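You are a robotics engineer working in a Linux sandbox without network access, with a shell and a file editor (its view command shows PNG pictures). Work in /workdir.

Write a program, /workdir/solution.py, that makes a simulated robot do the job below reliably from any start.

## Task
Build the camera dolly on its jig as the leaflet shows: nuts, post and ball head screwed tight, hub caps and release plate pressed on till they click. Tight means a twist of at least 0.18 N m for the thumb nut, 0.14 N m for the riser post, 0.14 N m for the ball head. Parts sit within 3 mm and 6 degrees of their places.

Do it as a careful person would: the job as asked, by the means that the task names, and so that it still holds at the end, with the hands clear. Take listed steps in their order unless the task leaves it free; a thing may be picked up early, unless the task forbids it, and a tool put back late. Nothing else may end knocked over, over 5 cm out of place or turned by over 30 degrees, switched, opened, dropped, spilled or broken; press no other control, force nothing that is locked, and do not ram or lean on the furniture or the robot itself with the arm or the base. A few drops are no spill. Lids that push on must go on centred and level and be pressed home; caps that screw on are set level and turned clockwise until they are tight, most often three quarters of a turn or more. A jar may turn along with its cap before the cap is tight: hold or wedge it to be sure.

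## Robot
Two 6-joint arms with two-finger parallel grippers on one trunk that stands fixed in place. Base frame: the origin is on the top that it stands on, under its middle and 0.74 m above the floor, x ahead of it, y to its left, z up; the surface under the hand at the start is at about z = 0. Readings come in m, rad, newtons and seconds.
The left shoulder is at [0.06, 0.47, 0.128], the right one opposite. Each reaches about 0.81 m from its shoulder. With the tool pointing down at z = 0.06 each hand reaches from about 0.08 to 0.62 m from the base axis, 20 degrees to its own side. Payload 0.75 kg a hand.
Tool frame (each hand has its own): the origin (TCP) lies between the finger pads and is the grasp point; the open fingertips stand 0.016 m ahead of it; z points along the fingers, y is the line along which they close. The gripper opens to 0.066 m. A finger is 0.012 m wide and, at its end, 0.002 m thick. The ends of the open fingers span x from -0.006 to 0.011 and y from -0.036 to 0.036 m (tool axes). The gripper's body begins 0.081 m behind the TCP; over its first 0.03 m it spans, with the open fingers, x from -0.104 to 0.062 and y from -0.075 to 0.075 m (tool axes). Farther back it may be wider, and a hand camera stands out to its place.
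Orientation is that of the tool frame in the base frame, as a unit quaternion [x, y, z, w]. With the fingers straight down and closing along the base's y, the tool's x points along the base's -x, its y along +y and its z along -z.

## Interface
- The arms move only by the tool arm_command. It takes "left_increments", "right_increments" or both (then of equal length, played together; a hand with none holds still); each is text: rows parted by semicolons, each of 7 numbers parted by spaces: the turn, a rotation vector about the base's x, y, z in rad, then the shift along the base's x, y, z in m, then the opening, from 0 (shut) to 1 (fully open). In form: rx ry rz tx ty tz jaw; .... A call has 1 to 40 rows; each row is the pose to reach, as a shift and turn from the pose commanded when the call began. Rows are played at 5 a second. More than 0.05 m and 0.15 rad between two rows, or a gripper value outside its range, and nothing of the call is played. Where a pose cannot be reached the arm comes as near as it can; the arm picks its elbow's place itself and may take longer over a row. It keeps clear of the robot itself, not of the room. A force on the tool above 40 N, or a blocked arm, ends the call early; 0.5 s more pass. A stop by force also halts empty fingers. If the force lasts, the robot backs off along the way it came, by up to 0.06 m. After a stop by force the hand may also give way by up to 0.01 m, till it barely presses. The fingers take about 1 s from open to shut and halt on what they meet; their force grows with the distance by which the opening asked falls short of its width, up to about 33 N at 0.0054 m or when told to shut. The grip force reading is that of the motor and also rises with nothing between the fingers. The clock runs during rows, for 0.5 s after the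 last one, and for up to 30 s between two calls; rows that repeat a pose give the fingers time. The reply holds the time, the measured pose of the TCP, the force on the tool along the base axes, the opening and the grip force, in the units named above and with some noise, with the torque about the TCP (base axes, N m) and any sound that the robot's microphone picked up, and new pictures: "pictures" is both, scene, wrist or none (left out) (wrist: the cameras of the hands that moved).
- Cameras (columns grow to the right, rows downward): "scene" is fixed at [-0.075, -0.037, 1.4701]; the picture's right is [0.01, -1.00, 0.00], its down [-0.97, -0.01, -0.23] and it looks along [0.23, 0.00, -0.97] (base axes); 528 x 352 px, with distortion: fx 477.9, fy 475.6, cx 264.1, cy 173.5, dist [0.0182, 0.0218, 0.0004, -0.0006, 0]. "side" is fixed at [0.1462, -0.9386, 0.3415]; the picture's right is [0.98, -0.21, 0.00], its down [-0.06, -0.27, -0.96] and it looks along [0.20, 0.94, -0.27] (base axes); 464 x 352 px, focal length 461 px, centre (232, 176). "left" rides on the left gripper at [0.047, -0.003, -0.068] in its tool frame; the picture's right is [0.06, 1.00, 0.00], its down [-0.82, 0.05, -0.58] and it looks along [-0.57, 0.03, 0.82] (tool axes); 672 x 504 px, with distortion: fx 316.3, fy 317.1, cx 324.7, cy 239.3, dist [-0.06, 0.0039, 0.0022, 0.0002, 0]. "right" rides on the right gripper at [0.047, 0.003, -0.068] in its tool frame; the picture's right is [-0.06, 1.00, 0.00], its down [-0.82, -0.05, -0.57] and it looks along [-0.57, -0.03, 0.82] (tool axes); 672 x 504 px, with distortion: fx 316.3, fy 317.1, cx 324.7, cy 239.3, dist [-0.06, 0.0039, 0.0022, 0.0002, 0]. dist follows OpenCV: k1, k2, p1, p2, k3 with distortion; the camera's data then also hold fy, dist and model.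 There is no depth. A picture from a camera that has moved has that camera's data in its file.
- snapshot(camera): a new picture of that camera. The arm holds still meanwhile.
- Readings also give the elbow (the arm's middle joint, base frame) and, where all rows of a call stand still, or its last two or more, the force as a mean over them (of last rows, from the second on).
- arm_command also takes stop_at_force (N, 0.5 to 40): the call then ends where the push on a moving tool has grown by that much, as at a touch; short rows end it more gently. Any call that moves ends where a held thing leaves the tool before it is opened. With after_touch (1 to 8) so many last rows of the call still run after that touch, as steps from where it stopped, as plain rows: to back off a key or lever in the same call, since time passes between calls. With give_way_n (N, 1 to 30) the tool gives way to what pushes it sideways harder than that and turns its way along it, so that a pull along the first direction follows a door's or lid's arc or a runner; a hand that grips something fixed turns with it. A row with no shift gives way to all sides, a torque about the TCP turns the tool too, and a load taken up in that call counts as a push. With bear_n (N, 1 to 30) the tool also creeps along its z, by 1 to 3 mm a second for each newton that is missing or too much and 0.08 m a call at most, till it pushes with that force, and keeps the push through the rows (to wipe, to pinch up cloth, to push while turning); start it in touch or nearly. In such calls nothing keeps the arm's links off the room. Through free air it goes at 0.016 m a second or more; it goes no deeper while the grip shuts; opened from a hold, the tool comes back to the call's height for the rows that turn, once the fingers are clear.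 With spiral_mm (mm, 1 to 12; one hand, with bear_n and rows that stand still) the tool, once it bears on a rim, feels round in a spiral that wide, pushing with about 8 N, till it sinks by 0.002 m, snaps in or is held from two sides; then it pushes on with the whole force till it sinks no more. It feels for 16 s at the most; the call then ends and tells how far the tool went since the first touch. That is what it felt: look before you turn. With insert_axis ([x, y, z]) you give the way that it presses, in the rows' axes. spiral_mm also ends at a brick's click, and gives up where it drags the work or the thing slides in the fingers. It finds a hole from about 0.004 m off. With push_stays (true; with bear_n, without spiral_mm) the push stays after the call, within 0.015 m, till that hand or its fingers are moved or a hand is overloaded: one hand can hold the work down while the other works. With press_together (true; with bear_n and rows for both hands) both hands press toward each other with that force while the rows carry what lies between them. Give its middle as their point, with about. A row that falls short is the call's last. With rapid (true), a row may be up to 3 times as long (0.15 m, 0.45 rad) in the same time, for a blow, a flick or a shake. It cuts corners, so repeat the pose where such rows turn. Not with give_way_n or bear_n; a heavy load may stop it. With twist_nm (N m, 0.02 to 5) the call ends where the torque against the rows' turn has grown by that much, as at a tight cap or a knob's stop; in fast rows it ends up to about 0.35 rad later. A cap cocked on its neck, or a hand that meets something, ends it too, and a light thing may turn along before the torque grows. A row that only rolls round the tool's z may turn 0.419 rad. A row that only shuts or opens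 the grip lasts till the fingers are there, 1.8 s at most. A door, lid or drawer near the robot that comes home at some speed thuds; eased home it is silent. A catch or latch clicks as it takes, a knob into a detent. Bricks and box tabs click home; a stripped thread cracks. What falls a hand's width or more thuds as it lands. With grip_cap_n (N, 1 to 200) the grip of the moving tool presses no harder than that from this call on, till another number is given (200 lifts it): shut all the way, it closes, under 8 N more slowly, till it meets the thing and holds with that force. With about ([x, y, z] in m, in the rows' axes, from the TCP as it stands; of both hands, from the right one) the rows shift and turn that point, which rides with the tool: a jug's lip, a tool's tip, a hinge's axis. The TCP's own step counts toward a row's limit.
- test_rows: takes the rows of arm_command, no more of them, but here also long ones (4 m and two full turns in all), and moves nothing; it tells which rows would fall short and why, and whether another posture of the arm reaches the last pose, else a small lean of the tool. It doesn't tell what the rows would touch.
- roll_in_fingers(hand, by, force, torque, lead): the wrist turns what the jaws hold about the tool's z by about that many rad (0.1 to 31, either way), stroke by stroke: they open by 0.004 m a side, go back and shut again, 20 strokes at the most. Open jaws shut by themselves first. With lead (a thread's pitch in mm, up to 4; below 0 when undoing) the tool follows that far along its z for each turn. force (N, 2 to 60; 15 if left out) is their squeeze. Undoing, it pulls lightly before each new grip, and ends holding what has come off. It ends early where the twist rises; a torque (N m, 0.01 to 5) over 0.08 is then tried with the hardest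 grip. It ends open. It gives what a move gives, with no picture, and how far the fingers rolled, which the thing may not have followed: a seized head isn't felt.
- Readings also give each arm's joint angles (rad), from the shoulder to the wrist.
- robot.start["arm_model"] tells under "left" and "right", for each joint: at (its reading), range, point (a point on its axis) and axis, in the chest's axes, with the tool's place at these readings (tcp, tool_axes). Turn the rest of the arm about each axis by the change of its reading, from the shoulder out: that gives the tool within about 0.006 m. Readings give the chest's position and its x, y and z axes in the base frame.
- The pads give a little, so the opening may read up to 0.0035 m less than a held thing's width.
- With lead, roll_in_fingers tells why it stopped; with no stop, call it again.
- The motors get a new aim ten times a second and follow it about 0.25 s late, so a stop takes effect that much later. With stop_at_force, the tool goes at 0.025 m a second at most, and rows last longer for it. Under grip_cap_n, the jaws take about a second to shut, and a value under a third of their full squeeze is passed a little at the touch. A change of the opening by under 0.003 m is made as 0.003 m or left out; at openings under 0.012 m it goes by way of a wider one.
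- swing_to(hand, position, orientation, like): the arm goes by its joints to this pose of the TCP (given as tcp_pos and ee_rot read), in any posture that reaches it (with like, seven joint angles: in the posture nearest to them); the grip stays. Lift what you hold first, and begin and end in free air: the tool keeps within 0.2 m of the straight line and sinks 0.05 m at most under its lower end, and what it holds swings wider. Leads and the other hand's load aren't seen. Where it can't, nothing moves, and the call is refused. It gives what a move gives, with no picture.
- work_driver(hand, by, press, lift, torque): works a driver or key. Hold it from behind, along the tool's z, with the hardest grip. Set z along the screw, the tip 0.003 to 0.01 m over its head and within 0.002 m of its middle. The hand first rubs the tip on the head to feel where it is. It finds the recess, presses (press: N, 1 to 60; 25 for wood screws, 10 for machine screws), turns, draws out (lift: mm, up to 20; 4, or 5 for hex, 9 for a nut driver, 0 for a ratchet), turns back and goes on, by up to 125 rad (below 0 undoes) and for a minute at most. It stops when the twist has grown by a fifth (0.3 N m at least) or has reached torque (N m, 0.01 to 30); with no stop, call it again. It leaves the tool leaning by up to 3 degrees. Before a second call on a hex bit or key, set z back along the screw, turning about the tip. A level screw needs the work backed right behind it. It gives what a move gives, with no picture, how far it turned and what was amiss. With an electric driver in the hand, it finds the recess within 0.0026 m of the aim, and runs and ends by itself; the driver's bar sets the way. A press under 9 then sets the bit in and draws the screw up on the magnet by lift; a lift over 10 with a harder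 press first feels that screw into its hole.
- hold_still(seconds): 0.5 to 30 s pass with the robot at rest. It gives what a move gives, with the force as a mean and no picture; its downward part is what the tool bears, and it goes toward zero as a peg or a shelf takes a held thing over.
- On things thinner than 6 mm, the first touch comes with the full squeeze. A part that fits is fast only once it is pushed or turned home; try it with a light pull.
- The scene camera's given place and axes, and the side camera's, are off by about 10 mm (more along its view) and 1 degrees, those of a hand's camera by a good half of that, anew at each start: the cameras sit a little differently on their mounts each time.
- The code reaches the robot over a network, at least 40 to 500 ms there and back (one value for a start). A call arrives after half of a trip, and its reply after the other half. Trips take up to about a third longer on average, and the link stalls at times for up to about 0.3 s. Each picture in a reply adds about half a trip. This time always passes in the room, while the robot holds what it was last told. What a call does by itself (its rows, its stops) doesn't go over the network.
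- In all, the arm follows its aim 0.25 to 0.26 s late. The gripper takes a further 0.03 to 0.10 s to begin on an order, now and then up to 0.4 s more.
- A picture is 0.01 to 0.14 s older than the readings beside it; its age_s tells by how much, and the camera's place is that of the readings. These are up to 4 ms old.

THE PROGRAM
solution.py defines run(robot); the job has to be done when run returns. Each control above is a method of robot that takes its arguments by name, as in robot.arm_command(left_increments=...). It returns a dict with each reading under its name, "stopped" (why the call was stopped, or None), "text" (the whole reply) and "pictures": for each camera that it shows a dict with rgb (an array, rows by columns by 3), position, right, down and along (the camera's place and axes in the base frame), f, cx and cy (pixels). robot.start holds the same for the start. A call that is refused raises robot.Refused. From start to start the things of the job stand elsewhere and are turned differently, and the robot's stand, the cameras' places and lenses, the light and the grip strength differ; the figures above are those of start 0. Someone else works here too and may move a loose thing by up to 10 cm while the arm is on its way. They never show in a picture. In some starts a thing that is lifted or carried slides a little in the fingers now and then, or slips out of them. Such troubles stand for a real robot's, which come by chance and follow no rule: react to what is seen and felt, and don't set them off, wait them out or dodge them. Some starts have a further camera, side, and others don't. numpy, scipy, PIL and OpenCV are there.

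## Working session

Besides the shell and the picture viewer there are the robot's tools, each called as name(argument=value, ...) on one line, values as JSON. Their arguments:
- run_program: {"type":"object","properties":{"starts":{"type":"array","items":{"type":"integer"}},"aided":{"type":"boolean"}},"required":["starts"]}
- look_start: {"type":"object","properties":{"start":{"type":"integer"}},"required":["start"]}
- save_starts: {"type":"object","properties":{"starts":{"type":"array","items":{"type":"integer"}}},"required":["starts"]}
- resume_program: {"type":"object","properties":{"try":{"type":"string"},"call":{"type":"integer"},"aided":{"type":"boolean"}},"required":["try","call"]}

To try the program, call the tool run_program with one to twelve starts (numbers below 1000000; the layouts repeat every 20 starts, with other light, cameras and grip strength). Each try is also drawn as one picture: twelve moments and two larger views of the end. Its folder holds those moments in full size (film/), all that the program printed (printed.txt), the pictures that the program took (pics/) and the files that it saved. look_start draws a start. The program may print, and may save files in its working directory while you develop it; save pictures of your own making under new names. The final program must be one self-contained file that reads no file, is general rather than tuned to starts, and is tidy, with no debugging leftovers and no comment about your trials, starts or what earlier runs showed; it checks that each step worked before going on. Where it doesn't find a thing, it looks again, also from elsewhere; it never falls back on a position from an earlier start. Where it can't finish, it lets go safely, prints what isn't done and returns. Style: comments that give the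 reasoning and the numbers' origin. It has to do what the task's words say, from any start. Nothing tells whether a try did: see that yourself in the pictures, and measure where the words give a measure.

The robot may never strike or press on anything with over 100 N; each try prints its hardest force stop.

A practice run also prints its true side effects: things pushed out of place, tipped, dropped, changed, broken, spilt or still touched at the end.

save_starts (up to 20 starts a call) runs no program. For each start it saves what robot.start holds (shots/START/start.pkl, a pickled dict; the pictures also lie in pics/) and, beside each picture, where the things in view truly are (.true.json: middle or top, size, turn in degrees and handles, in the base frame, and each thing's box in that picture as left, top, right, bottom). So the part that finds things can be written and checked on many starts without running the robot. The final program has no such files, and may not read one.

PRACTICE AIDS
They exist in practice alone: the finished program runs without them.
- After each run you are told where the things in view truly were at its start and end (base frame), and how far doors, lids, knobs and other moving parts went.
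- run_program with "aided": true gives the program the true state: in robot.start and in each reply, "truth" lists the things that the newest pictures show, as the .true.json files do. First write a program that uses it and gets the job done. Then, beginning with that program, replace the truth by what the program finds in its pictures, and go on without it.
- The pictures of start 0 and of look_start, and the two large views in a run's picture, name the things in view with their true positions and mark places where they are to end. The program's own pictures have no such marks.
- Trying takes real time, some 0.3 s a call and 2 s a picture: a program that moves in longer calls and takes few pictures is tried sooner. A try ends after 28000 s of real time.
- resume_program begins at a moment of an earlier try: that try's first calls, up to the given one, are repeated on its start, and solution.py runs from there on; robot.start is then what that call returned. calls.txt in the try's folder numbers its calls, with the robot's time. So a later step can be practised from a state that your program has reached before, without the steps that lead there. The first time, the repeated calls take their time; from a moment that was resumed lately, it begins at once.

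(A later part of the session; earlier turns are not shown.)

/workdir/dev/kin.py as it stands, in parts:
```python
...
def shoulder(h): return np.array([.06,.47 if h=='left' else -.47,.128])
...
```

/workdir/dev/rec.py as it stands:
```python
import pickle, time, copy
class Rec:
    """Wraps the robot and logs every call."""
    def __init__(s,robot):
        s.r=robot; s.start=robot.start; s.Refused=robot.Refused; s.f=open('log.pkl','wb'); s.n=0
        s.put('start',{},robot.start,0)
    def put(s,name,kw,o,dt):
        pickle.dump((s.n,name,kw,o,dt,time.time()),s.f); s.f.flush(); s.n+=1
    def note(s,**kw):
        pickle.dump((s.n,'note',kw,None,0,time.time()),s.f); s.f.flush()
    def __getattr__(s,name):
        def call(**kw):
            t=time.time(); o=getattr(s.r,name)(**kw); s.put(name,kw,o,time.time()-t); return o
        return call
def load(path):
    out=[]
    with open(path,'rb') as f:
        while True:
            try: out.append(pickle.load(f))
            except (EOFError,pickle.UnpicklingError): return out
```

```bash
mkdir -p /workdir/src && cd /workdir/src && cat > a_head.py <<'E'
"""Builds the camera dolly."""
import itertools

import cv2
import numpy as np
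from scipy.spatial.transform import Rotation

cv2.setNumThreads(1)
MM = 1e-3
DEG = np.pi / 180
EX, EY, EZ = np.eye(3)


# ---------------------------------------------------------------------------------------------
# Poses (4 x 4 matrices)
# ---------------------------------------------------------------------------------------------

def rot(v):
    """The rotation matrix of a rotation vector."""
    return cv2.Rodrigues(np.array(v, float))[0]


def rotvec(R):
    return Rotation.from_matrix(R).as_rotvec()


def pose(R=np.eye(3), p=(0, 0, 0)):
    T = np.eye(4)
    T[:3, :3], T[:3, 3] = R, p
    return T


def inv(T):
    return pose(T[:3, :3].T, -T[:3, :3].T @ T[:3, 3])


def carry(T, points):
    return np.asarray(points, float) @ T[:3, :3].T + T[:3, 3]


def shifted(T, by):
    return pose(T[:3, :3], T[:3, 3] + by)


def nudged(T, step):
    """T shifted by step[:3] and turned about its own origin by step[3:], in the outer axes."""
    return pose(rot(step[3:]) @ T[:3, :3], T[:3, 3] + step[:3])


def gap(A, B):
    """The step that nudges B onto A."""
    return np.concatenate([A[:3, 3] - B[:3, 3], rotvec(A[:3, :3] @ B[:3, :3].T)])


def norm(v):
    return float(np.sqrt(np.dot(v, v)))


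def unit(v):
    return np.asarray(v, float) / (norm(v) + 1e-12)


def angle(a, b):
    return float(np.arccos(np.clip(unit(a) @ unit(b), -1, 1)))


def skew(v):
    return np.array([[0, -v[2], v[1]], [v[2], 0, -v[0]], [-v[1], v[0], 0]])


def axes(z, y):
    """The rotation with that z axis whose y axis comes nearest to y."""
    z = unit(z)
    y = unit(y - z * (z @ y))
    return np.array([skew(y) @ z, y, z]).T


def turn_onto(a, b):
    """The least rotation that takes direction a to direction b."""
    return rot(unit(skew(a) @ b) * angle(a, b))


DOWN = axes(-EZ, EY)
E
cat > b_view.py <<'E'


# ---------------------------------------------------------------------------------------------
# Pictures, and the cutting mat as a ruler
# ---------------------------------------------------------------------------------------------
# All work is done in the mat's frame: origin on the bench under the mat's middle, x away from
# the robot, y to its left.

MAT_Z = 11 * MM
MAT_HALF = np.array([143, 399]) * MM
# The printed lines, measured with the hand cameras. Those across the mat's length lie up to
# 0.4 mm off an even pitch, in a pattern that repeats after five lines.
PITCH = np.array([19.78, 19.96]) * MM
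LINES = [(np.arange(14) - 6.5) * PITCH[0],
         np.arange(-19, 20) * PITCH[1] + np.resize([.15, -.36, 0, .31, -.16], 39) * MM]
MAT_RGB = np.array([100, 122, 90.])     # every camera's colours are scaled to show the mat so


def greenish(rgb):
    r, g, b = np.moveaxis(rgb.astype(np.float32) + 2, -1, 0)
    return (g > 1.08 * r) & (g > 1.15 * b) & (g > 30)


def colour_gain(rgb):
    """Gains that undo a camera's cast, from a picture whose greenest seventh is mat."""
    px = cv2.GaussianBlur(rgb, (0, 0), 2).reshape(-1, 3).astype(float) + 1
    px = px[px[:, 1] > 60]
    green = np.minimum(px[:, 1] / np.sqrt(px[:, 0] * px[:, 2]), 1.15 * px[:, 1] / px[:, 0])
    return MAT_RGB / np.median(px[green > np.percentile(green, 85)], 0)


class View:
    """A picture with its lens and, in T, the camera's pose (x right, y down, z along)."""

    def __init__(self, picture, gain):
        self.rgb = np.clip(picture['rgb'] * gain, 0, 255).astype(np.uint8)
        self.f = picture['f']
        self.K = np.array([[self.f, 0, picture['cx']],
                           [0, picture.get('fy', self.f), picture['cy']], [0, 0, 1]])
        self.dist = np.array(picture.get('dist', np.zeros(5)), float)
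        u, _, vt = np.linalg.svd(np.array([picture[k] for k in ('right', 'down', 'along')]).T)
        self.reported = pose(u @ vt, picture['position'])
        self.T = self.reported

    def project(self, points):
        """Pixels of points; those behind the lens or far beside it land outside the picture."""
        P = (points - self.T[:3, 3]) @ self.T[:3, :3]
        depth = np.maximum(P[..., 2], np.maximum(np.hypot(P[..., 0], P[..., 1]) / 2, 1e-6))
        x, y = P[..., 0] / depth, P[..., 1] / depth
        r2 = x * x + y * y
        k1, k2, p1, p2, k3 = self.dist
        g = 1 + r2 * (k1 + r2 * (k2 + r2 * k3))
        xy = np.stack([x * g + 2 * p1 * x * y + p2 * (r2 + 2 * x * x),
                       y * g + p1 * (r2 + 2 * y * y) + 2 * p2 * x * y], -1)
        return xy * self.K.diagonal()[:2] + self.K[:2, 2]

    def rays(self, pixels):
        """Directions of pixels in the camera's axes."""
        xy = cv2.undistortPointsIter(np.asarray(pixels, float).reshape(-1, 1, 2), self.K,
                                     self.dist, None, None, (3, 15, 1e-7)).reshape(-1, 2)
        return np.c_[xy, np.ones(len(xy))]

    def on_level(self, pixels, z):
        """Where the pixels' rays meet the level z (rays that don't sink end far away)."""
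        d = self.rays(pixels) @ self.T[:3, :3].T
        return self.T[:3, 3] + d * ((z - self.T[2, 3]) / np.minimum(d[:, 2], -1e-3))[:, None]

    def grid_points(self):
        """Rays of points on thin bright lines over green, and the normals of the planes that
        these lines span with the lens."""
        ground = cv2.morphologyEx(cv2.GaussianBlur(self.rgb, (0, 0), 0.7), cv2.MORPH_OPEN,
                                  np.ones((7, 7), np.uint8))
        ok = cv2.erode(greenish(ground).astype(np.uint8), np.ones((7, 7), np.uint8),
                       borderValue=0) > 0
        g = np.log(cv2.GaussianBlur(self.rgb.astype(np.float32).mean(2), (0, 0), 1.2) + 8)
        gx, gy = cv2.Sobel(g, -1, 1, 0) / 8, cv2.Sobel(g, -1, 0, 1) / 8
        xx, yy, xy = (cv2.Sobel(g, -1, i, j) / 4 for i, j in ((2, 0), (0, 2), (1, 1)))
        a, b, c = (cv2.GaussianBlur(m, (0, 0), 2) for m in
                   (xx * xx - yy * yy, 2 * xy * (xx + yy), xx * xx + yy * yy + 2 * xy * xy))
        bend = (xx + yy) / 2 - np.hypot((xx - yy) / 2, xy)
        # A line curves the brightness one way only; crossings and grain do so both ways.
        at = np.nonzero(ok & (bend < -0.008) & (np.hypot(a, b) > 0.75 * c))
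        across = np.arctan2(b[at], a[at]) / 2
        n = np.c_[np.cos(across), np.sin(across)]
        to_crest = -n * ((gx[at] * n[:, 0] + gy[at] * n[:, 1]) / bend[at])[:, None]
        keep = np.flatnonzero(np.abs(to_crest).max(1, initial=0) <= 0.6)
        if len(keep) < 80:
            return None
        keep = keep[::1 + len(keep) // 3000]
        pixels = np.c_[at[1], at[0]][keep] + to_crest[keep]
        rays = self.rays(pixels)
        planes = np.cross(rays, self.rays(pixels + n[keep, ::-1] * [-1, 1]))
        return rays, planes / np.linalg.norm(planes, axis=1)[:, None]

    def lock_on_grid(self, rays, planes):
        """Brings a pose that is some degrees off onto the grid, up to whole cells."""
        R = self.T[:3, :3]
        for width in (0.15, 0.08, 0.05, 0.03, 0.02, 0.02):
            N = planes @ R.T
            axis = (np.abs(N[:, 0]) > np.abs(N[:, 1])).astype(int)     # the way each line runs
            along = np.eye(3)[axis]
            r, J = (N * along).sum(1), np.cross(N, along)
            w = 1 / (1 + (r / width) ** 2) ** 2
            R = rot(np.linalg.solve(J.T @ (J * w[:, None]) + 0.05 * np.eye(3), -J.T @ (w * r))) @ R
        # At the right height, the lines' distances from the lens all have the same phase.
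        D, axis = rays @ R.T, 1 - axis
        u = D[:, :2] / np.maximum(-D[:, 2:], 0.1)
        heights = self.T[2, 3] - MAT_Z + np.arange(-25, 25, 0.7) * MM
        w = np.exp(-(((u - np.median(u, 0)) * heights.mean() / 0.1) ** 2).sum(1))
        waves = w * np.exp(2j * np.pi * np.outer(heights, (u / PITCH)[np.arange(len(u)), axis]))
        sums = np.stack([waves[:, axis == k].sum(1) for k in (0, 1)], 1)
        best = np.abs(sums).sum(1).argmax()
        xy = (np.array([0.5, 0]) - np.angle(sums[best]) / 2 / np.pi) * PITCH
        xy += np.round((self.T[:2, 3] - xy) / PITCH) * PITCH
        self.T = pose(R, [*xy, heights[best] + MAT_Z])

    def lock_on_outline(self):
        """Shifts the pose by the whole cells that put green on the mat and wood beside it.
        Returns whether one shift stands out."""
        small = cv2.medianBlur(self.rgb, 7)[::4, ::4]
        rows, cols = np.indices(small.shape[:2])
        P = self.on_level(4 * np.c_[cols.ravel(), rows.ravel()], MAT_Z)
        red, green = (small[..., k].ravel().astype(float) for k in (0, 1))
        vote = greenish(small).ravel() - 0.7 * ((red > 1.5 * green) & (red > 25) & (red < 170))
        cells = np.arange(-9, 10)
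        inside = [np.abs(P[:, k] + cells[:, None] * PITCH[k]) < MAT_HALF[k] for k in (0, 1)]
        score = (inside[0] * vote) @ inside[1].T
        best = np.unravel_index(score.argmax(), score.shape)
        self.T = shifted(self.T, [*(cells[list(best)] * PITCH), 0])
        return score.max() - np.sort(score.ravel())[-2] > 12

    def fit_grid(self, rays, planes, prior_cov):
        """Refines the pose on the lines. Returns what they alone tell of it (an information
        matrix), or None with the pose as it was if they don't agree with it."""
        start, prior, i = self.T, np.linalg.inv(prior_cov), np.arange(len(rays))
        N = planes @ start[:3, :3].T
        axis = (np.abs(N[:, 0]) <= np.abs(N[:, 1])).astype(int)
        T = start
        for width in (8, 5, 3, 2, 1.2, 0.7, 0.5, 0.5):      # pixels
            D = rays @ T[:3, :3].T
            D[:, 2] = np.minimum(D[:, 2], -0.05)
            depth = (MAT_Z - T[2, 3]) / D[:, 2]
            P = T[:3, 3] + D * depth[:, None]
            off = [P[:, k] - LINES[k][np.clip(np.round((P[:, k] - LINES[k][0]) / PITCH[k]), 0,
                                              len(LINES[k]) - 1).astype(int)] for k in (0, 1)]
            g = np.eye(3)[axis] - np.outer(D[i, axis] / D[:, 2], EZ)
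            scale = self.f / (depth * np.linalg.norm((g @ T[:3, :3])[:, :2], axis=1))
            r = np.where(axis == 0, *off) * scale
            J = np.c_[g, np.cross(P - T[:3, 3], g)] * scale[:, None]
            w = 1 / (1 + (r / width) ** 2) ** 2 / max(width, 1) ** 2
            info = J.T @ (J * w[:, None])
            T = nudged(T, np.linalg.solve(info + prior, prior @ gap(start, T) - J.T @ (w * r)))
        if (np.abs(r) < 0.7).mean() < 0.6:
            return None
        self.T = T
        return info
E
cat > c_arm.py <<'E'


# ---------------------------------------------------------------------------------------------
# An arm: kinematics, self-calibration and motion
# ---------------------------------------------------------------------------------------------

class Trouble(Exception):
    """A step didn't work out."""


OPEN = 66 * MM
# The camera's nominal place on the tool, as given for the left hand; the right is its mirror.
CAMERA_AXES = np.array([[0.0595, -0.8167, -0.574], [0.9982, 0.0487, 0.0345], [0, -0.575, 0.818]])
CAMERA_AT = np.array([47, -3, -68.4]) * MM
# Each motor stops short of its aim by its friction, and sags under its load (rad per N m).
# Measured on moves through free air; the shoulder's friction grows with its load.
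FRICTION = np.array([4, 8, 11, 3, 5, 6]) * 1e-3
FRICTION_PER_LOAD = np.array([0, 2, 0, 0, 0, 0]) * 1e-3
SAG = np.array([0, 3.7, 2.2, 18, 18, 0]) * 1e-3
# What calibration finds, with its spread beforehand: six joint offsets, six joints' give under
# load, the camera's shift and turn on the tool, and the base's shift and turn on the mat.
CALIBRATION_SPREAD = np.r_[[0.012] * 3, [0.04] * 3, 1e-4, 1e-3, 2e-3, 6e-3, 6e-3, 3e-3,
                           [5 * MM] * 3, [0.4 * DEG] * 3, 0.3, 0.3, 1 * MM, 2e-3, 2e-3, 0.05]
MODEL_ERROR = np.r_[[0.35 * MM] * 3, [0.08 * DEG] * 3]      # what the calibrated model leaves


class Arm:
    """Joint angles q are those that the motors read; tool(q) is where the tool truly is."""

    def __init__(self, robot, name):
        self.robot, self.name = robot, name
        self.side = 1 if name == 'left' else -1
        model, joints = robot.start['arm_model'][name], [0, 1, 3, 4, 5, 6]
        points = np.array(model['point'])
        self.shoulder = points[1] + robot.start['chest position']
        self.upper, self.fore = norm(points[3] - points[1]), norm(points[5] - points[3])
        self.hand = norm(model['tcp'] - points[5])
        reach = points[3] - points[1]
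        self.crook = np.arctan2(norm(reach[:2]), reach[2]) - model['at'][1]
        self.sense = np.array([-self.side, 1, 1, -self.side, 1, -self.side])
        self.limits = np.array(model['range'])[joints]
        mirror = np.diag([1, self.side, 1])
        u, _, vt = np.linalg.svd(mirror @ CAMERA_AXES @ np.diag([self.side, 1, 1]))
        self.nominal_camera = pose(u @ vt, mirror @ CAMERA_AT)
        self.gain = colour_gain(robot.start['pictures'][name]['rgb'])
        # Until the mat has been seen, take it to lie under the hands' starting height.
        self.first_guess = np.zeros(24)
        self.first_guess[18] = -robot.start[name + '_tcp_pos'][0]
        self.set_calibration(self.first_guess)
        self.cov = np.diag(CALIBRATION_SPREAD ** 2)
        self.sightings = []
        self.jaw = OPEN
        self.held = None
        self.take(robot.start)
        self.aim = self.q.copy()
        self.heading = np.zeros(6)

    # -- kinematics ---------------------------------------------------------------------------

    def chain(self, q):
        """The tool's pose in the base frame, and each joint's point and axis."""
        a = q * self.sense
        R0 = rot(EZ * a[0])
        elbow = self.shoulder + R0 @ rot(EY * (a[1] + self.crook))[:, 2] * self.upper
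        R2 = R0 @ rot(EY * (a[1] + a[2]))
        wrist = elbow + R2[:, 2] * self.fore
        R3 = R2 @ rot(EZ * a[3])
        R5 = R3 @ rot(EY * a[4]) @ rot(EZ * a[5])
        points = np.array([self.shoulder, self.shoulder, elbow, wrist, wrist, wrist])
        hinges = np.array([EZ, R0[:, 1], R0[:, 1], R2[:, 2], R3[:, 1], R5[:, 2]])
        return pose(R5, wrist + R5[:, 2] * self.hand), points, hinges * self.sense[:, None]

    def unchain(self, T):
        """The joint angles (elbow up, wrist bent down) of a pose in the base frame, or None."""
        W = T[:3, 3] - T[:3, 2] * self.hand - self.shoulder
        c = (W @ W - self.upper ** 2 - self.fore ** 2) / (2 * self.upper * self.fore)
        if abs(c) > 1:
            return None
        bend = np.arccos(c)
        lean = (np.arctan2(norm(W[:2]), W[2])
                - np.arctan2(self.fore * np.sin(bend), self.upper + self.fore * c))
        swing = np.arctan2(W[1], W[0])
        M = (rot(EZ * swing) @ rot(EY * (lean + bend))).T @ T[:3, :3]
        return self.sense * [swing, lean - self.crook, bend + self.crook,
                             np.arctan2(M[1, 2], M[0, 2]), np.arccos(np.clip(M[2, 2], -1, 1)),
                             np.arctan2(M[2, 1], -M[2, 0])]

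    def load(self, q):
        """The joints' torques from the arm's own weight, taken as three lumps of 7 to 8 N."""
        T, points, hinges = self.chain(q)
        lumps = np.array([points[1:3].mean(0), points[2:4].mean(0), carry(T, [-0.01, 0, -0.11])])
        weights = np.array([7.8, 6.9, 7.8]) * (np.arange(6)[:, None] < [2, 4, 6])
        lever = weights @ lumps - weights.sum(1)[:, None] * points
        return hinges[:, 1] * lever[:, 0] - hinges[:, 0] * lever[:, 1]

    def set_calibration(self, x):
        self.calibration = x
        self.offsets, self.give = x[:6], x[6:12]
        self.camera = nudged(self.nominal_camera, x[12:18])
        self.base = nudged(np.eye(4), x[18:])

    def tool(self, q=None):
        q = self.q if q is None else q
        return self.base @ self.chain(q + self.offsets + self.give * self.load(q))[0]

    def solve(self, T, margin=0.04):
        """The readings at which the tool truly has that pose, or None if out of range."""
        q = self.unchain(inv(self.base) @ T)
        if q is None:
            return None
        q = q - self.offsets
        q = q - self.give * self.load(q)
        ok = np.all((q > self.limits[:, 0] + margin) & (q < self.limits[:, 1] - margin))
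        # The friction's allowance must not carry the elbow's aim past straight.
        return q if ok and q[2] > self.crook + 0.05 else None

    # -- calibration --------------------------------------------------------------------------

    def camera_model(self, q):
        """The camera's pose at these readings and its slope by the calibration values."""
        load = self.load(q)
        T, points, hinges = self.chain(q + self.offsets + self.give * load)
        T, points, hinges = self.base @ T, carry(self.base, points), hinges @ self.base[:3, :3].T
        C = T @ self.camera
        J = np.zeros((6, 24))
        J[:, :6] = np.r_[np.cross(hinges, C[:3, 3] - points).T, hinges.T]
        J[:, 6:12] = J[:, :6] * load
        J[:3, 12:15] = J[3:, 15:18] = T[:3, :3]
        J[:, 18:] = np.eye(6)
        J[:3, 21:] = -skew(C[:3, 3] - self.base[:3, 3])
        return C, J

    def calibrate(self):
        for _ in range(3 if len(self.sightings) < 8 else 1):
            H = np.diag(CALIBRATION_SPREAD ** -2)
            b = H @ (self.first_guess - self.calibration)
            for q, seen, weight in self.sightings:
                C, J = self.camera_model(q)
                H, b = H + J.T @ weight @ J, b + J.T @ weight @ gap(seen, C)
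            self.cov = np.linalg.inv(H)
            self.set_calibration(self.calibration + self.cov @ b)

    def locate(self, picture, free):
        """The picture as a View in the mat's frame. Taken with the arm free of contact, it also
        adds to the calibration."""
        view = View(picture, self.gain)
        q = self.unchain(view.reported @ inv(self.nominal_camera))
        q = self.q if q is None or np.abs(q - self.q).max() > 0.02 else q
        expected, J = self.camera_model(q)
        cov = J @ self.cov @ J.T + np.diag((MODEL_ERROR * (1.5 if free else 6)) ** 2)
        view.T, view.on_grid, lines = expected, False, view.grid_points()
        unsure = np.sqrt(cov.diagonal()[3:].max()) > 0.6 * DEG
        if lines is not None and (not unsure or len(lines[0]) > 500):
            if unsure:
                view.lock_on_grid(*lines)
            info = None
            if self.sightings or view.lock_on_outline():
                info = view.fit_grid(*lines, cov)
            miss = gap(view.T, expected)
            view.on_grid = info is not None and miss @ np.linalg.solve(cov, miss) < 60
            if not view.on_grid:
                view.T = expected
            elif free and np.linalg.eigvalsh(info * np.outer(MODEL_ERROR, MODEL_ERROR))[0] > 1:
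                weight = np.linalg.inv(np.linalg.inv(info) + np.diag(MODEL_ERROR ** 2))
                self.sightings.append((q, view.T, weight))
                self.calibrate()
        view.arm, view.width, view.tool = self, self.width, view.T @ inv(self.camera)
        return view

    # -- readings and motion ------------------------------------------------------------------

    def take(self, reply):
        """Notes a reply's readings. The angles come in steps of 1.5 mrad and the TCP to 0.1 mm,
        so the TCP sharpens them."""
        get = lambda what: reply[f'{self.name}_{what}']
        q = np.delete(get('joint angles'), 2)
        T, points, hinges = self.chain(q)
        J = np.cross(hinges, T[:3, 3] - points).T
        self.q = q + J.T @ np.linalg.solve(J @ J.T + 0.015 * np.eye(3), get('tcp_pos') - T[:3, 3])
        self.width, self.force = get('gripper_width'), np.array(get('contact_force'))
        self.reply = reply

    def look(self, free=True):
        picture = self.robot.snapshot(camera=self.name)['pictures'][self.name]
        return self.locate(picture, free)

    def aim_for(self, q, heading):
        """The motors' aim that brings them to q while they turn the ways given (-1 to 1)."""
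        load = self.load(q)
        return q - SAG * load + heading * (FRICTION + FRICTION_PER_LOAD * np.abs(load))

    def play(self, aims, jaws=None, **options):
        """Sends the motors through these aims, a row each. Returns why they stopped, if so."""
        jaws = np.broadcast_to(self.jaw if jaws is None else jaws, len(aims))
        for first in range(0, len(aims), 40):
            start, rows = self.chain(self.aim)[0], []
            for aim, jaw in zip(aims[first:first + 40], jaws[first:first + 40]):
                step = gap(self.chain(aim)[0], start)
                rows.append(' '.join('%.6f' % v for v in (*step[3:], *step[:3], jaw / OPEN)))
            self.take(self.robot.arm_command(**{self.name + '_increments': ';'.join(rows)},
                                             **options))
            self.aim, self.jaw = aim, jaw
            if self.reply['stopped'] or 'out of reach' in self.reply['text']:
                self.resync()
                return self.reply['stopped'] or 'out of reach'
        return None

    def swing(self, aim):
        """Sets the motors' aim outright, which rows (being increments) cannot."""
        T = self.chain(aim)[0]
        self.take(self.robot.swing_to(
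            hand=self.name, position=T[:3, 3].tolist(), like=np.insert(aim, 2, 0).tolist(),
            orientation=Rotation.from_matrix(T[:3, :3]).as_quat().tolist()))
        self.aim = aim

    def resync(self):
        self.swing(self.aim_for(self.q, 0))

    def aims_along(self, path):
        """Aims for a path of readings, with each motor led by its friction."""
        steps = np.diff([self.q, *path], axis=0)
        return [self.aim_for(q, np.clip(step / 1.5e-3, -1, 1)) for q, step in zip(path, steps)]

    def follow(self, path, jaws=None, rest=0, **options):
        aims, rows, last = self.aims_along(path), [], self.aim
        for aim in aims:
            step = gap(self.chain(aim)[0], self.chain(last)[0])
            n = int(max(norm(step[:3]) / 0.046, norm(step[3:]) / 0.14)) + 1
            rows += [last + (aim - last) * k / n for k in range(1, n + 1)]
            last = aim
        return self.play(rows + [last] * rest, jaws, **options)

    def joint_path(self, start, end):
        n = int(np.max(np.abs(end - start) / [0.07, 0.07, 0.09, 0.13, 0.13, 0.13])) + 1
        return [start + (end - start) * k / n for k in range(1, n + 1)]

    def line(self, start, end, step=0.03):
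        """Readings along the straight line between two poses of the tool, or None."""
        way = gap(end, start)
        n = int(max(norm(way[:3]) / step, norm(way[3:]) / (4 * step))) + 1
        path = [self.solve(nudged(start, way * k / n)) for k in range(1, n + 1)]
        if any(q is None for q in path) or np.abs(np.diff(path, axis=0)).max(initial=0) > 0.6:
            return None
        return path
E
cat > /workdir/dev/lib.py <<'E'
import glob
exec(compile(''.join(open(f).read() for f in sorted(glob.glob('/workdir/src/[a-y]_*.py'))),'/workdir/dev/_all.py','exec'))
open('/workdir/dev/_all.py','w').write(''.join(open(f).read() for f in sorted(glob.glob('/workdir/src/[a-y]_*.py'))))
import pickle, time
from rec import Rec, load
from cam import save, sheet
np.set_printoptions(precision=2,suppress=True,linewidth=200,floatmode='fixed')
class Fake:
    def __init__(s,start): s.start=start
E
cd /workdir/dev; python3 - <<'E'
from lib import *
for s in (0,2,5):
  L=load(f'../runs/004_start{s}/log.pkl'); r=Fake(L[0][3])
  for h in ('left','right'):
    a=Arm(r,h); out=[]
    for l in L:
        if l[3] and h in l[3].get('pictures',{}):
            a.take(l[3]); t=time.time(); e=a.camera_model(a.q)[0]; v=a.locate(l[3]['pictures'][h],True)
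            out.append('%s%.1f'%('' if v.on_grid else '!',norm(gap(v.T,e)[:3])*1e3))
    print(s,h,' '.join(out),'%.2fs'%(time.time()-t),a.calibration[18:21]*1e3,a.calibration[12:15]*1e3,np.sqrt(a.cov.diagonal()[12:15])*1e3)
for i in range(20):
    s=pickle.load(open(f'/workdir/shots/{i}/start.pkl','rb')); out=[]
    d=[t for t in __import__('json').load(open(f'/workdir/shots/{i}/pics/000_scene.true.json'))['things'] if 'deck' in t['name']]
    for h in ('left','right'):
        a=Arm(Fake(s),h); v=a.locate(s['pictures'][h],True)
        out.append((v.on_grid,((a.base[:2,3]+np.array(d[0]['centre'][:2] if d else [0,0]))*1e3).round().tolist()))
    print(i,out)
E
```

```text
0 left !0.6 24.2 5.3 1.7 0.4 0.5 1.6 0.2 0.8 0.5 0.03s [-324.81  -26.99   -0.32] [-6.88 -0.75  1.44] [0.26 0.37 0.50]
0 right 34.9 26.7 1.7 1.3 1.5 1.6 1.1 1.1 1.2 1.5 1.3 1.4 1.3 1.3 1.2 1.2 1.3 4.3 1.8 1.6 1.3 1.4 1.0 1.1 1.4 1.3 0.05s [-312.07   -5.33    0.13] [-8.04  1.16  1.77] [0.19 0.34 0.44]
2 left !0.5 57.1 0.6 0.8 0.9 1.1 1.6 0.7 0.7 0.7 0.04s [-366.38   26.86    0.34] [-2.11 -1.31  4.65] [0.33 0.41 0.47]
2 right 43.9 42.8 0.9 1.1 1.3 1.1 1.4 1.3 0.9 1.1 1.3 1.2 1.2 1.3 1.2 1.1 1.1 2.1 4.6 1.2 1.8 2.4 0.8 2.0 0.6 1.7 0.05s [-360.67   24.38   -0.54] [ 0.14 -1.58 -1.59] [0.23 0.39 0.49]
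5 left !0.9 66.6 6.6 1.1 1.4 1.8 1.0 0.6 1.5 0.8 0.03s [-316.49   54.99    0.36] [-4.01  5.32 -2.43] [0.28 0.38 0.51]
5 right !1.6 !1.7 !1.8 !1.6 !1.7 !1.4 !1.6 !1.7 !1.6 !1.5 !1.5 !1.6 !1.5 !1.9 !1.8 !1.7 !1.7 70.8 4.4 3.9 0.7 1.8 1.2 2.7 1.6 2.3 0.03s [-316.22   75.65   -0.63] [-3.97 -5.35  4.88] [0.23 0.38 0.57]
0 [(False, [-3.0, 25.0]), (np.True_, [33.0, 25.0])]
1 [(False, [-11.0, 25.0]), (False, [-26.0, 25.0])]
2 [(False, [52.0, -25.0]), (np.True_, [45.0, -25.0])]
3 [(False, [-14.0, -25.0]), (np.True_, [-17.0, -25.0])]
4 [(False, [-6.0, -25.0]), (False, [-12.0, -25.0])]
5 [(False, [-29.0, -75.0]), (False, [-17.0, -75.0])]
6 [(False, [-32.0, 25.0]), (False, [-33.0, 25.0])]
7 [(np.True_, [-24.0, 75.0]), (False, [-36.0, 75.0])]
8 [(np.True_, [-10.0, -75.0]), (False, [9.0, -75.0])]
9 [(np.True_, [12.0, 75.0]), (np.True_, [14.0, 75.0])]
10 [(np.True_, [-24.0, 25.0]), (False, [-21.0, 25.0])]
11 [(False, [27.0, 75.0]), (np.True_, [34.0, 75.0])]
12 [(np.True_, [36.0, 25.0]), (False, [76.0, 25.0])]
13 [(np.True_, [31.0, -25.0]), (False, [32.0, -25.0])]
14 [(False, [-5.0, 25.0]), (False, [-3.0, 25.0])]
15 [(np.True_, [-10.0, 25.0]), (np.True_, [35.0, 25.0])]
16 [(False, [55.0, 75.0]), (np.True_, [-1.0, -17.0])]
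17 [(False, [35.0, -75.0]), (False, [8.0, -75.0])]
18 [(np.True_, [-6.0, 13.0]), (False, [30.0, -25.0])]
19 [(np.True_, [-21.0, 25.0]), (np.True_, [-22.0, 25.0])]
```

```bash
cd /workdir/dev; python3 - <<'E'
from lib import *
for h in ('left','right'):
    G=[]
    for s in (0,2,5):
        L=load(f'../runs/004_start{s}/log.pkl'); r=Fake(L[0][3]); a=Arm(r,h)
        for l in L[1:]:
            if l[3] and h in l[3].get('pictures',{}):
                a.take(l[3]); v=View(l[3]['pictures'][h],1)
                G.append(gap(inv(a.chain(a.q)[0])@v.reported,a.nominal_camera)*1e3)
    print(h,np.mean(G,0),np.std(G,0),a.upper,a.fore,a.hand,a.crook,a.shoulder*1e3)
for i in range(20):
    s=pickle.load(open(f'/workdir/shots/{i}/start.pkl','rb'))
    print([np.round([a.upper,a.fore,a.hand,a.crook,a.shoulder[2]],4).tolist() for a in (Arm(Fake(s),'left'),Arm(Fake(s),'right'))]) if i<6 else 0
E
```

```text
left [-0.09  0.24 -0.09 -0.05 -1.21 -0.96] [0.44 0.43 0.19 0.86 0.92 0.89] 0.30589627326922436 0.29992097292453557 0.19971852693228037 0.19621682129937862 [ 60.10 470.00 128.00]
right [ 0.19 -0.56 -0.12 -0.27 -1.17  0.94] [0.49 1.13 0.19 0.88 1.09 0.89] 0.30583871566562665 0.30002289912605 0.1997105405330425 0.1958532319016829 [  60.10 -470.00  128.00]
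[[0.3059, 0.3, 0.1997, 0.196, 0.128], [0.3059, 0.3, 0.1997, 0.196, 0.128]]
[[0.3059, 0.3, 0.1997, 0.1958, 0.128], [0.3058, 0.3, 0.1997, 0.1959, 0.128]]
[[0.3059, 0.3, 0.1997, 0.1961, 0.128], [0.3059, 0.3, 0.1997, 0.196, 0.128]]
[[0.3059, 0.3, 0.1997, 0.1959, 0.128], [0.3059, 0.3, 0.1998, 0.1958, 0.128]]
[[0.3059, 0.3001, 0.1998, 0.1959, 0.1281], [0.3059, 0.3, 0.1998, 0.1958, 0.1281]]
[[0.3059, 0.2999, 0.1997, 0.1962, 0.128], [0.3058, 0.3, 0.1997, 0.1959, 0.128]]
```

```bash
cd /workdir/src; python3 - <<'E'
import re
s=open('c_arm.py').read()
a=s.index("    def locate(self"); b=s.index("    # -- readings and motion")
s=s[:a]+'''    def locate(self, picture, free):
        """A picture taken at the latest readings, as a View in the mat's frame. Taken with the
        arm free of contact, it also adds to the calibration."""
        view = View(picture, self.gain)
        expected, J = self.camera_model(self.q)
        cov = J @ self.cov @ J.T + np.diag((MODEL_ERROR * (1.5 if free else 6)) ** 2)
        view.T, view.on_grid, lines = expected, False, view.grid_points()
        unsure = np.sqrt(cov.diagonal()[3:].max()) > 0.6 * DEG
        if lines is not None and (not unsure or len(lines[0]) > 500):
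            if unsure:
                view.lock_on_grid(*lines)
            info = None
            if self.sightings or view.lock_on_outline():
                info = view.fit_grid(*lines, cov)
            miss = gap(view.T, expected)
            view.on_grid = info is not None and miss @ np.linalg.solve(cov, miss) < 60
            if not view.on_grid:
                view.T = expected
            elif free and np.linalg.eigvalsh(info * np.outer(MODEL_ERROR, MODEL_ERROR))[0] > 1:
                weight = np.linalg.inv(np.linalg.inv(info) + np.diag(MODEL_ERROR ** 2))
                self.sightings.append((self.q, view.T, weight))
                self.calibrate()
        view.arm, view.width, view.tool = self, self.width, view.T @ inv(self.camera)
        return view

'''+s[b:]
a=s.index("    def look(self"); b=s.index("    def aim_for")
s=s[:a]+'''    def view(self, free=True):
        """The picture that came with the last reply, or else a new one."""
        if self.name not in (self.reply.get('pictures') or {}):
            self.play([self.aim], pictures='wrist')
        return self.locate(self.reply['pictures'].pop(self.name), free)

'''+s[b:]
s=s.replace('''        self.nominal_camera = pose(u @ vt, mirror @ CAMERA_AT)
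''','''        self.nominal_camera = pose(u @ vt, mirror @ CAMERA_AT)
''')
open('c_arm.py','w').write(s)
s=open('b_view.py').read()
s=s.replace('''        u, _, vt = np.linalg.svd(np.array([picture[k] for k in ('right', 'down', 'along')]).T)
        self.reported = pose(u @ vt, picture['position'])
        self.T = self.reported
''','''        self.T = np.eye(4)
''').replace("> 12\n","> 40\n")
open('b_view.py','w').write(s)
E
cd /workdir/dev; python3 - <<'E'
from lib import *
for s in (0,2,5):
  L=load(f'../runs/004_start{s}/log.pkl'); r=Fake(L[0][3])
  for h in ('left','right'):
    a=Arm(r,h); out=[]
    for l in L[1:]:
        if l[3] and h in l[3].get('pictures',{}):
            a.take(l[3]); t=time.time(); e=a.camera_model(a.q)[0]; v=a.locate(l[3]['pictures'][h],True)
            out.append('%s%.1f'%('' if v.on_grid else '!',norm(gap(v.T,e)[:3])*1e3))
    print(s,h,' '.join(out),'%.2fs'%(time.time()-t),a.calibration[18:21]*1e3,a.calibration[12:15]*1e3,np.sqrt(a.cov.diagonal()[12:15])*1e3)
E
```

```text
0 left !0.0 !0.0 !0.0 !0.0 !0.0 32.7 4.6 4.5 0.4 0.04s [-324.05  -26.39   -0.09] [-6.26 -0.39  2.75] [0.57 0.65 1.04]
0 right !0.0 !0.0 !0.0 !0.0 !0.0 !0.0 !0.0 !0.0 !0.0 !0.0 !0.0 !0.0 !0.0 !0.0 !0.0 !0.0 !0.0 !0.0 37.7 15.8 4.0 5.1 !0.0 3.7 !0.0 0.03s [-301.06  -18.59   -0.35] [ -7.32 -14.07   0.37] [0.39 0.44 0.81]
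2 left 57.1 0.9 0.5 0.3 0.7 0.6 1.1 0.3 0.6 0.04s [-366.52   26.42    0.24] [-2.03 -1.20  4.32] [0.33 0.41 0.47]
2 right 42.8 0.9 0.5 0.6 0.4 0.6 0.2 0.4 0.3 0.4 0.2 0.2 0.2 0.2 0.1 0.0 1.3 3.2 0.8 2.2 1.0 1.3 1.3 1.2 0.8 0.04s [-361.10   25.66   -0.63] [ 0.17 -1.75 -1.54] [0.23 0.39 0.49]
5 left !0.0 !0.0 86.5 13.8 6.7 !0.0 4.1 !0.0 !0.0 0.02s [-302.91   74.21   -1.19] [-3.68 -9.52 -7.53] [0.37 0.48 0.87]
5 right !0.0 !0.0 !0.0 !0.0 !0.0 !0.0 !0.0 !0.0 !0.0 !0.0 !0.0 !0.0 !0.0 !0.0 !0.0 !0.0 !0.0 !0.0 !0.0 !0.0 !0.0 !0.0 !0.0 !0.0 !0.0 0.06s [-332.10    0.00    0.00] [0.00 0.00 0.00] [5.00 5.00 5.00]
```

```bash
cd /workdir/src; python3 - <<'E'
s=open('b_view.py').read()
a=s.index("    def lock_on_outline"); b=s.index("    def fit_grid")
s=s[:a]+'''    def pick_cell(self, rays, planes, boldness, expected, cov):
        """Shifts the pose by the whole cells that best agree with the expected pose, with the
        mat's outline and with its pattern of bold and faint lines. Returns if that was clear."""
        cells = np.arange(-9, 10)
        small = cv2.medianBlur(self.rgb, 7)[::4, ::4]
        rows, cols = np.indices(small.shape[:2])
        P = self.on_level(4 * np.c_[cols.ravel(), rows.ravel()], MAT_Z)
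        red, green = (small[..., k].ravel().astype(float) for k in (0, 1))
        vote = greenish(small).ravel() - 0.7 * ((red > 1.5 * green) & (red > 25) & (red < 170))
        inside = [np.abs(P[:, k] + cells[:, None] * PITCH[k]) < MAT_HALF[k] for k in (0, 1)]
        score = (inside[0] * vote) @ inside[1].T / 10
        N, D = planes @ self.T[:3, :3].T, rays @ self.T[:3, :3].T
        across = (np.abs(N[:, 0]) <= np.abs(N[:, 1])) & (D[:, 2] < -0.3)
        y = self.T[1, 3] + (D[across, 1] * (MAT_Z - self.T[2, 3]) / D[across, 2])
        line = np.round(y / PITCH[1]).astype(int) + 19
        if len(np.unique(line)) > 5:
            score += [20 * np.corrcoef(boldness[across], BOLDNESS[(line + k) % 5])[0, 1]
                      for k in cells]
        shifts = np.stack(np.meshgrid(cells, cells, indexing='ij'), -1) * PITCH
        miss = gap(self.T, expected) + np.pad(shifts, ((0, 0), (0, 0), (0, 4)))
        score -= (miss @ np.linalg.inv(cov) * miss).sum(-1) / 2
        self.T = shifted(self.T, [*shifts.reshape(-1, 2)[score.argmax()], 0])
        return score.max() - np.sort(score.ravel())[-2] > 8

'''+s[b:]
s=s.replace('''MAT_RGB =''','''BOLDNESS = np.array([6, 1.3, 7.4, 2.9, 8.2])
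MAT_RGB =''')
s=s.replace('''        return rays, planes / np.linalg.norm(planes, axis=1)[:, None]
''','''        return rays, planes / np.linalg.norm(planes, axis=1)[:, None], -bend[at][keep]
''').replace('''"""Rays of points on thin bright lines over green, and the normals of the planes that
        these lines span with the lens."""''','''"""Rays of points on thin bright lines over green, the normals of the planes that these
        lines span with the lens, and the lines' boldness."""''')
open('b_view.py','w').write(s)
s=open('c_arm.py').read()
a=s.index("        unsure = np.sqrt"); b=s.index("            miss = gap(view.T, expected)")
s=s[:a]+'''        unsure = np.any(np.sqrt(cov.diagonal()) > [3 * MM] * 3 + [0.7 * DEG] * 3)
        if lines is not None and (not unsure or len(lines[0]) > 500):
            clear = True
            if unsure:
                view.lock_on_grid(*lines[:2])
                clear = (view.fit_grid(*lines[:2], np.eye(6) * 1e-4) is not None
                         and view.pick_cell(*lines, expected, cov))
            info = view.fit_grid(*lines[:2], cov) if clear else None
'''+s[b:]
s=s.replace("> [3 * MM] * 3 + [0.7 * DEG] * 3)","> np.repeat([3 * MM, 0.7 * DEG], 3))").replace("0.3, 0.3, 1 * MM","0.06, 0.06, 1 * MM")
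open('c_arm.py','w').write(s)
E
cd /workdir/dev; python3 - <<'E'
from lib import *
for s in (0,2,5):
  L=load(f'../runs/004_start{s}/log.pkl'); r=Fake(L[0][3])
  for h in ('left','right'):
    a=Arm(r,h); out=[]
    for l in L:
        if l[3] and h in l[3].get('pictures',{}):
            a.take(l[3]); t=time.time(); e=a.camera_model(a.q)[0]; v=a.locate(l[3]['pictures'][h],True)
            out.append('%s%.1f'%('' if v.on_grid else '!',norm(gap(v.T,e)[:3])*1e3))
    print(s,h,' '.join(out),'%.2fs'%(time.time()-t),a.calibration[18:21]*1e3,a.calibration[12:15]*1e3,np.sqrt(a.cov.diagonal()[12:15])*1e3)
import json
for i in range(20):
    s=pickle.load(open(f'/workdir/shots/{i}/start.pkl','rb')); out=[]
    d=[t for c in ('scene','left','right') for t in json.load(open(f'/workdir/shots/{i}/pics/000_{c}.true.json'))['things'] if 'deck' in t['name']]
    for h in ('left','right'):
        a=Arm(Fake(s),h); v=a.locate(s['pictures'][h],True)
        out.append(((a.base[:2,3]+np.array(d[0]['centre'][:2]))*1e3).round().tolist() if v.on_grid else None)
    print(i,*out,end=' | ')
E
```

```text
0 left !0.0 !0.0 !0.0 !0.0 !0.0 !0.0 32.7 4.6 4.6 0.3 0.03s [-324.04  -26.38   -0.11] [-6.27 -0.36  2.66] [0.57 0.65 1.03]
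0 right 34.9 34.8 0.6 0.3 0.4 0.5 0.6 0.2 0.2 0.3 0.1 0.2 0.1 0.1 0.2 0.1 0.1 4.0 0.5 0.5 0.3 0.7 0.3 0.8 0.3 0.2 0.03s [-311.34  -26.47    0.28] [-8.05  1.01  1.76] [0.19 0.34 0.43]
2 left !0.0 57.1 1.1 0.5 0.3 0.7 0.6 1.1 0.3 0.6 0.03s [-366.06   26.36    0.24] [-2.03 -1.20  4.32] [0.33 0.41 0.47]
2 right 43.9 42.8 0.9 0.5 0.6 0.4 0.6 0.2 0.4 0.3 0.4 0.2 0.2 0.2 0.2 0.1 0.0 1.3 3.2 0.8 2.2 1.0 1.3 1.3 1.2 0.8 0.03s [-360.81   25.70   -0.63] [ 0.17 -1.75 -1.54] [0.23 0.39 0.49]
5 left !0.0 85.3 6.6 0.5 0.9 1.3 0.5 0.4 0.6 0.3 0.02s [-316.16   75.71   -0.06] [-3.90  5.44 -2.89] [0.28 0.38 0.50]
5 right !0.0 !0.0 !0.0 !0.0 !0.0 !0.0 !0.0 !0.0 !0.0 !0.0 !0.0 !0.0 !0.0 !0.0 !0.0 !0.0 !0.0 70.8 4.6 2.2 0.9 1.1 1.7 0.6 0.9 0.8 0.02s [-316.91   75.06   -0.65] [-4.02 -5.16  3.87] [0.23 0.38 0.57]
0 None [33.0, 25.0] | 1 None None | 2 None [45.0, -25.0] | 3 None [-17.0, -25.0] | 4 None None | 5 None None | 6 None None | 7 [-24.0, 75.0] None | 8 [-10.0, -75.0] None | 9 [12.0, 75.0] [14.0, 75.0] | 10 [-24.0, 25.0] None | 11 None [34.0, 75.0] | 12 [36.0, 25.0] None | 13 [31.0, -25.0] None | 14 None None | 15 [-10.0, 25.0] [35.0, 25.0] | 16 None [-1.0, -12.0] | 17 None None | 18 [-5.0, 11.0] None | 19 [-21.0, 25.0] [-22.0, 25.0] | 
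```

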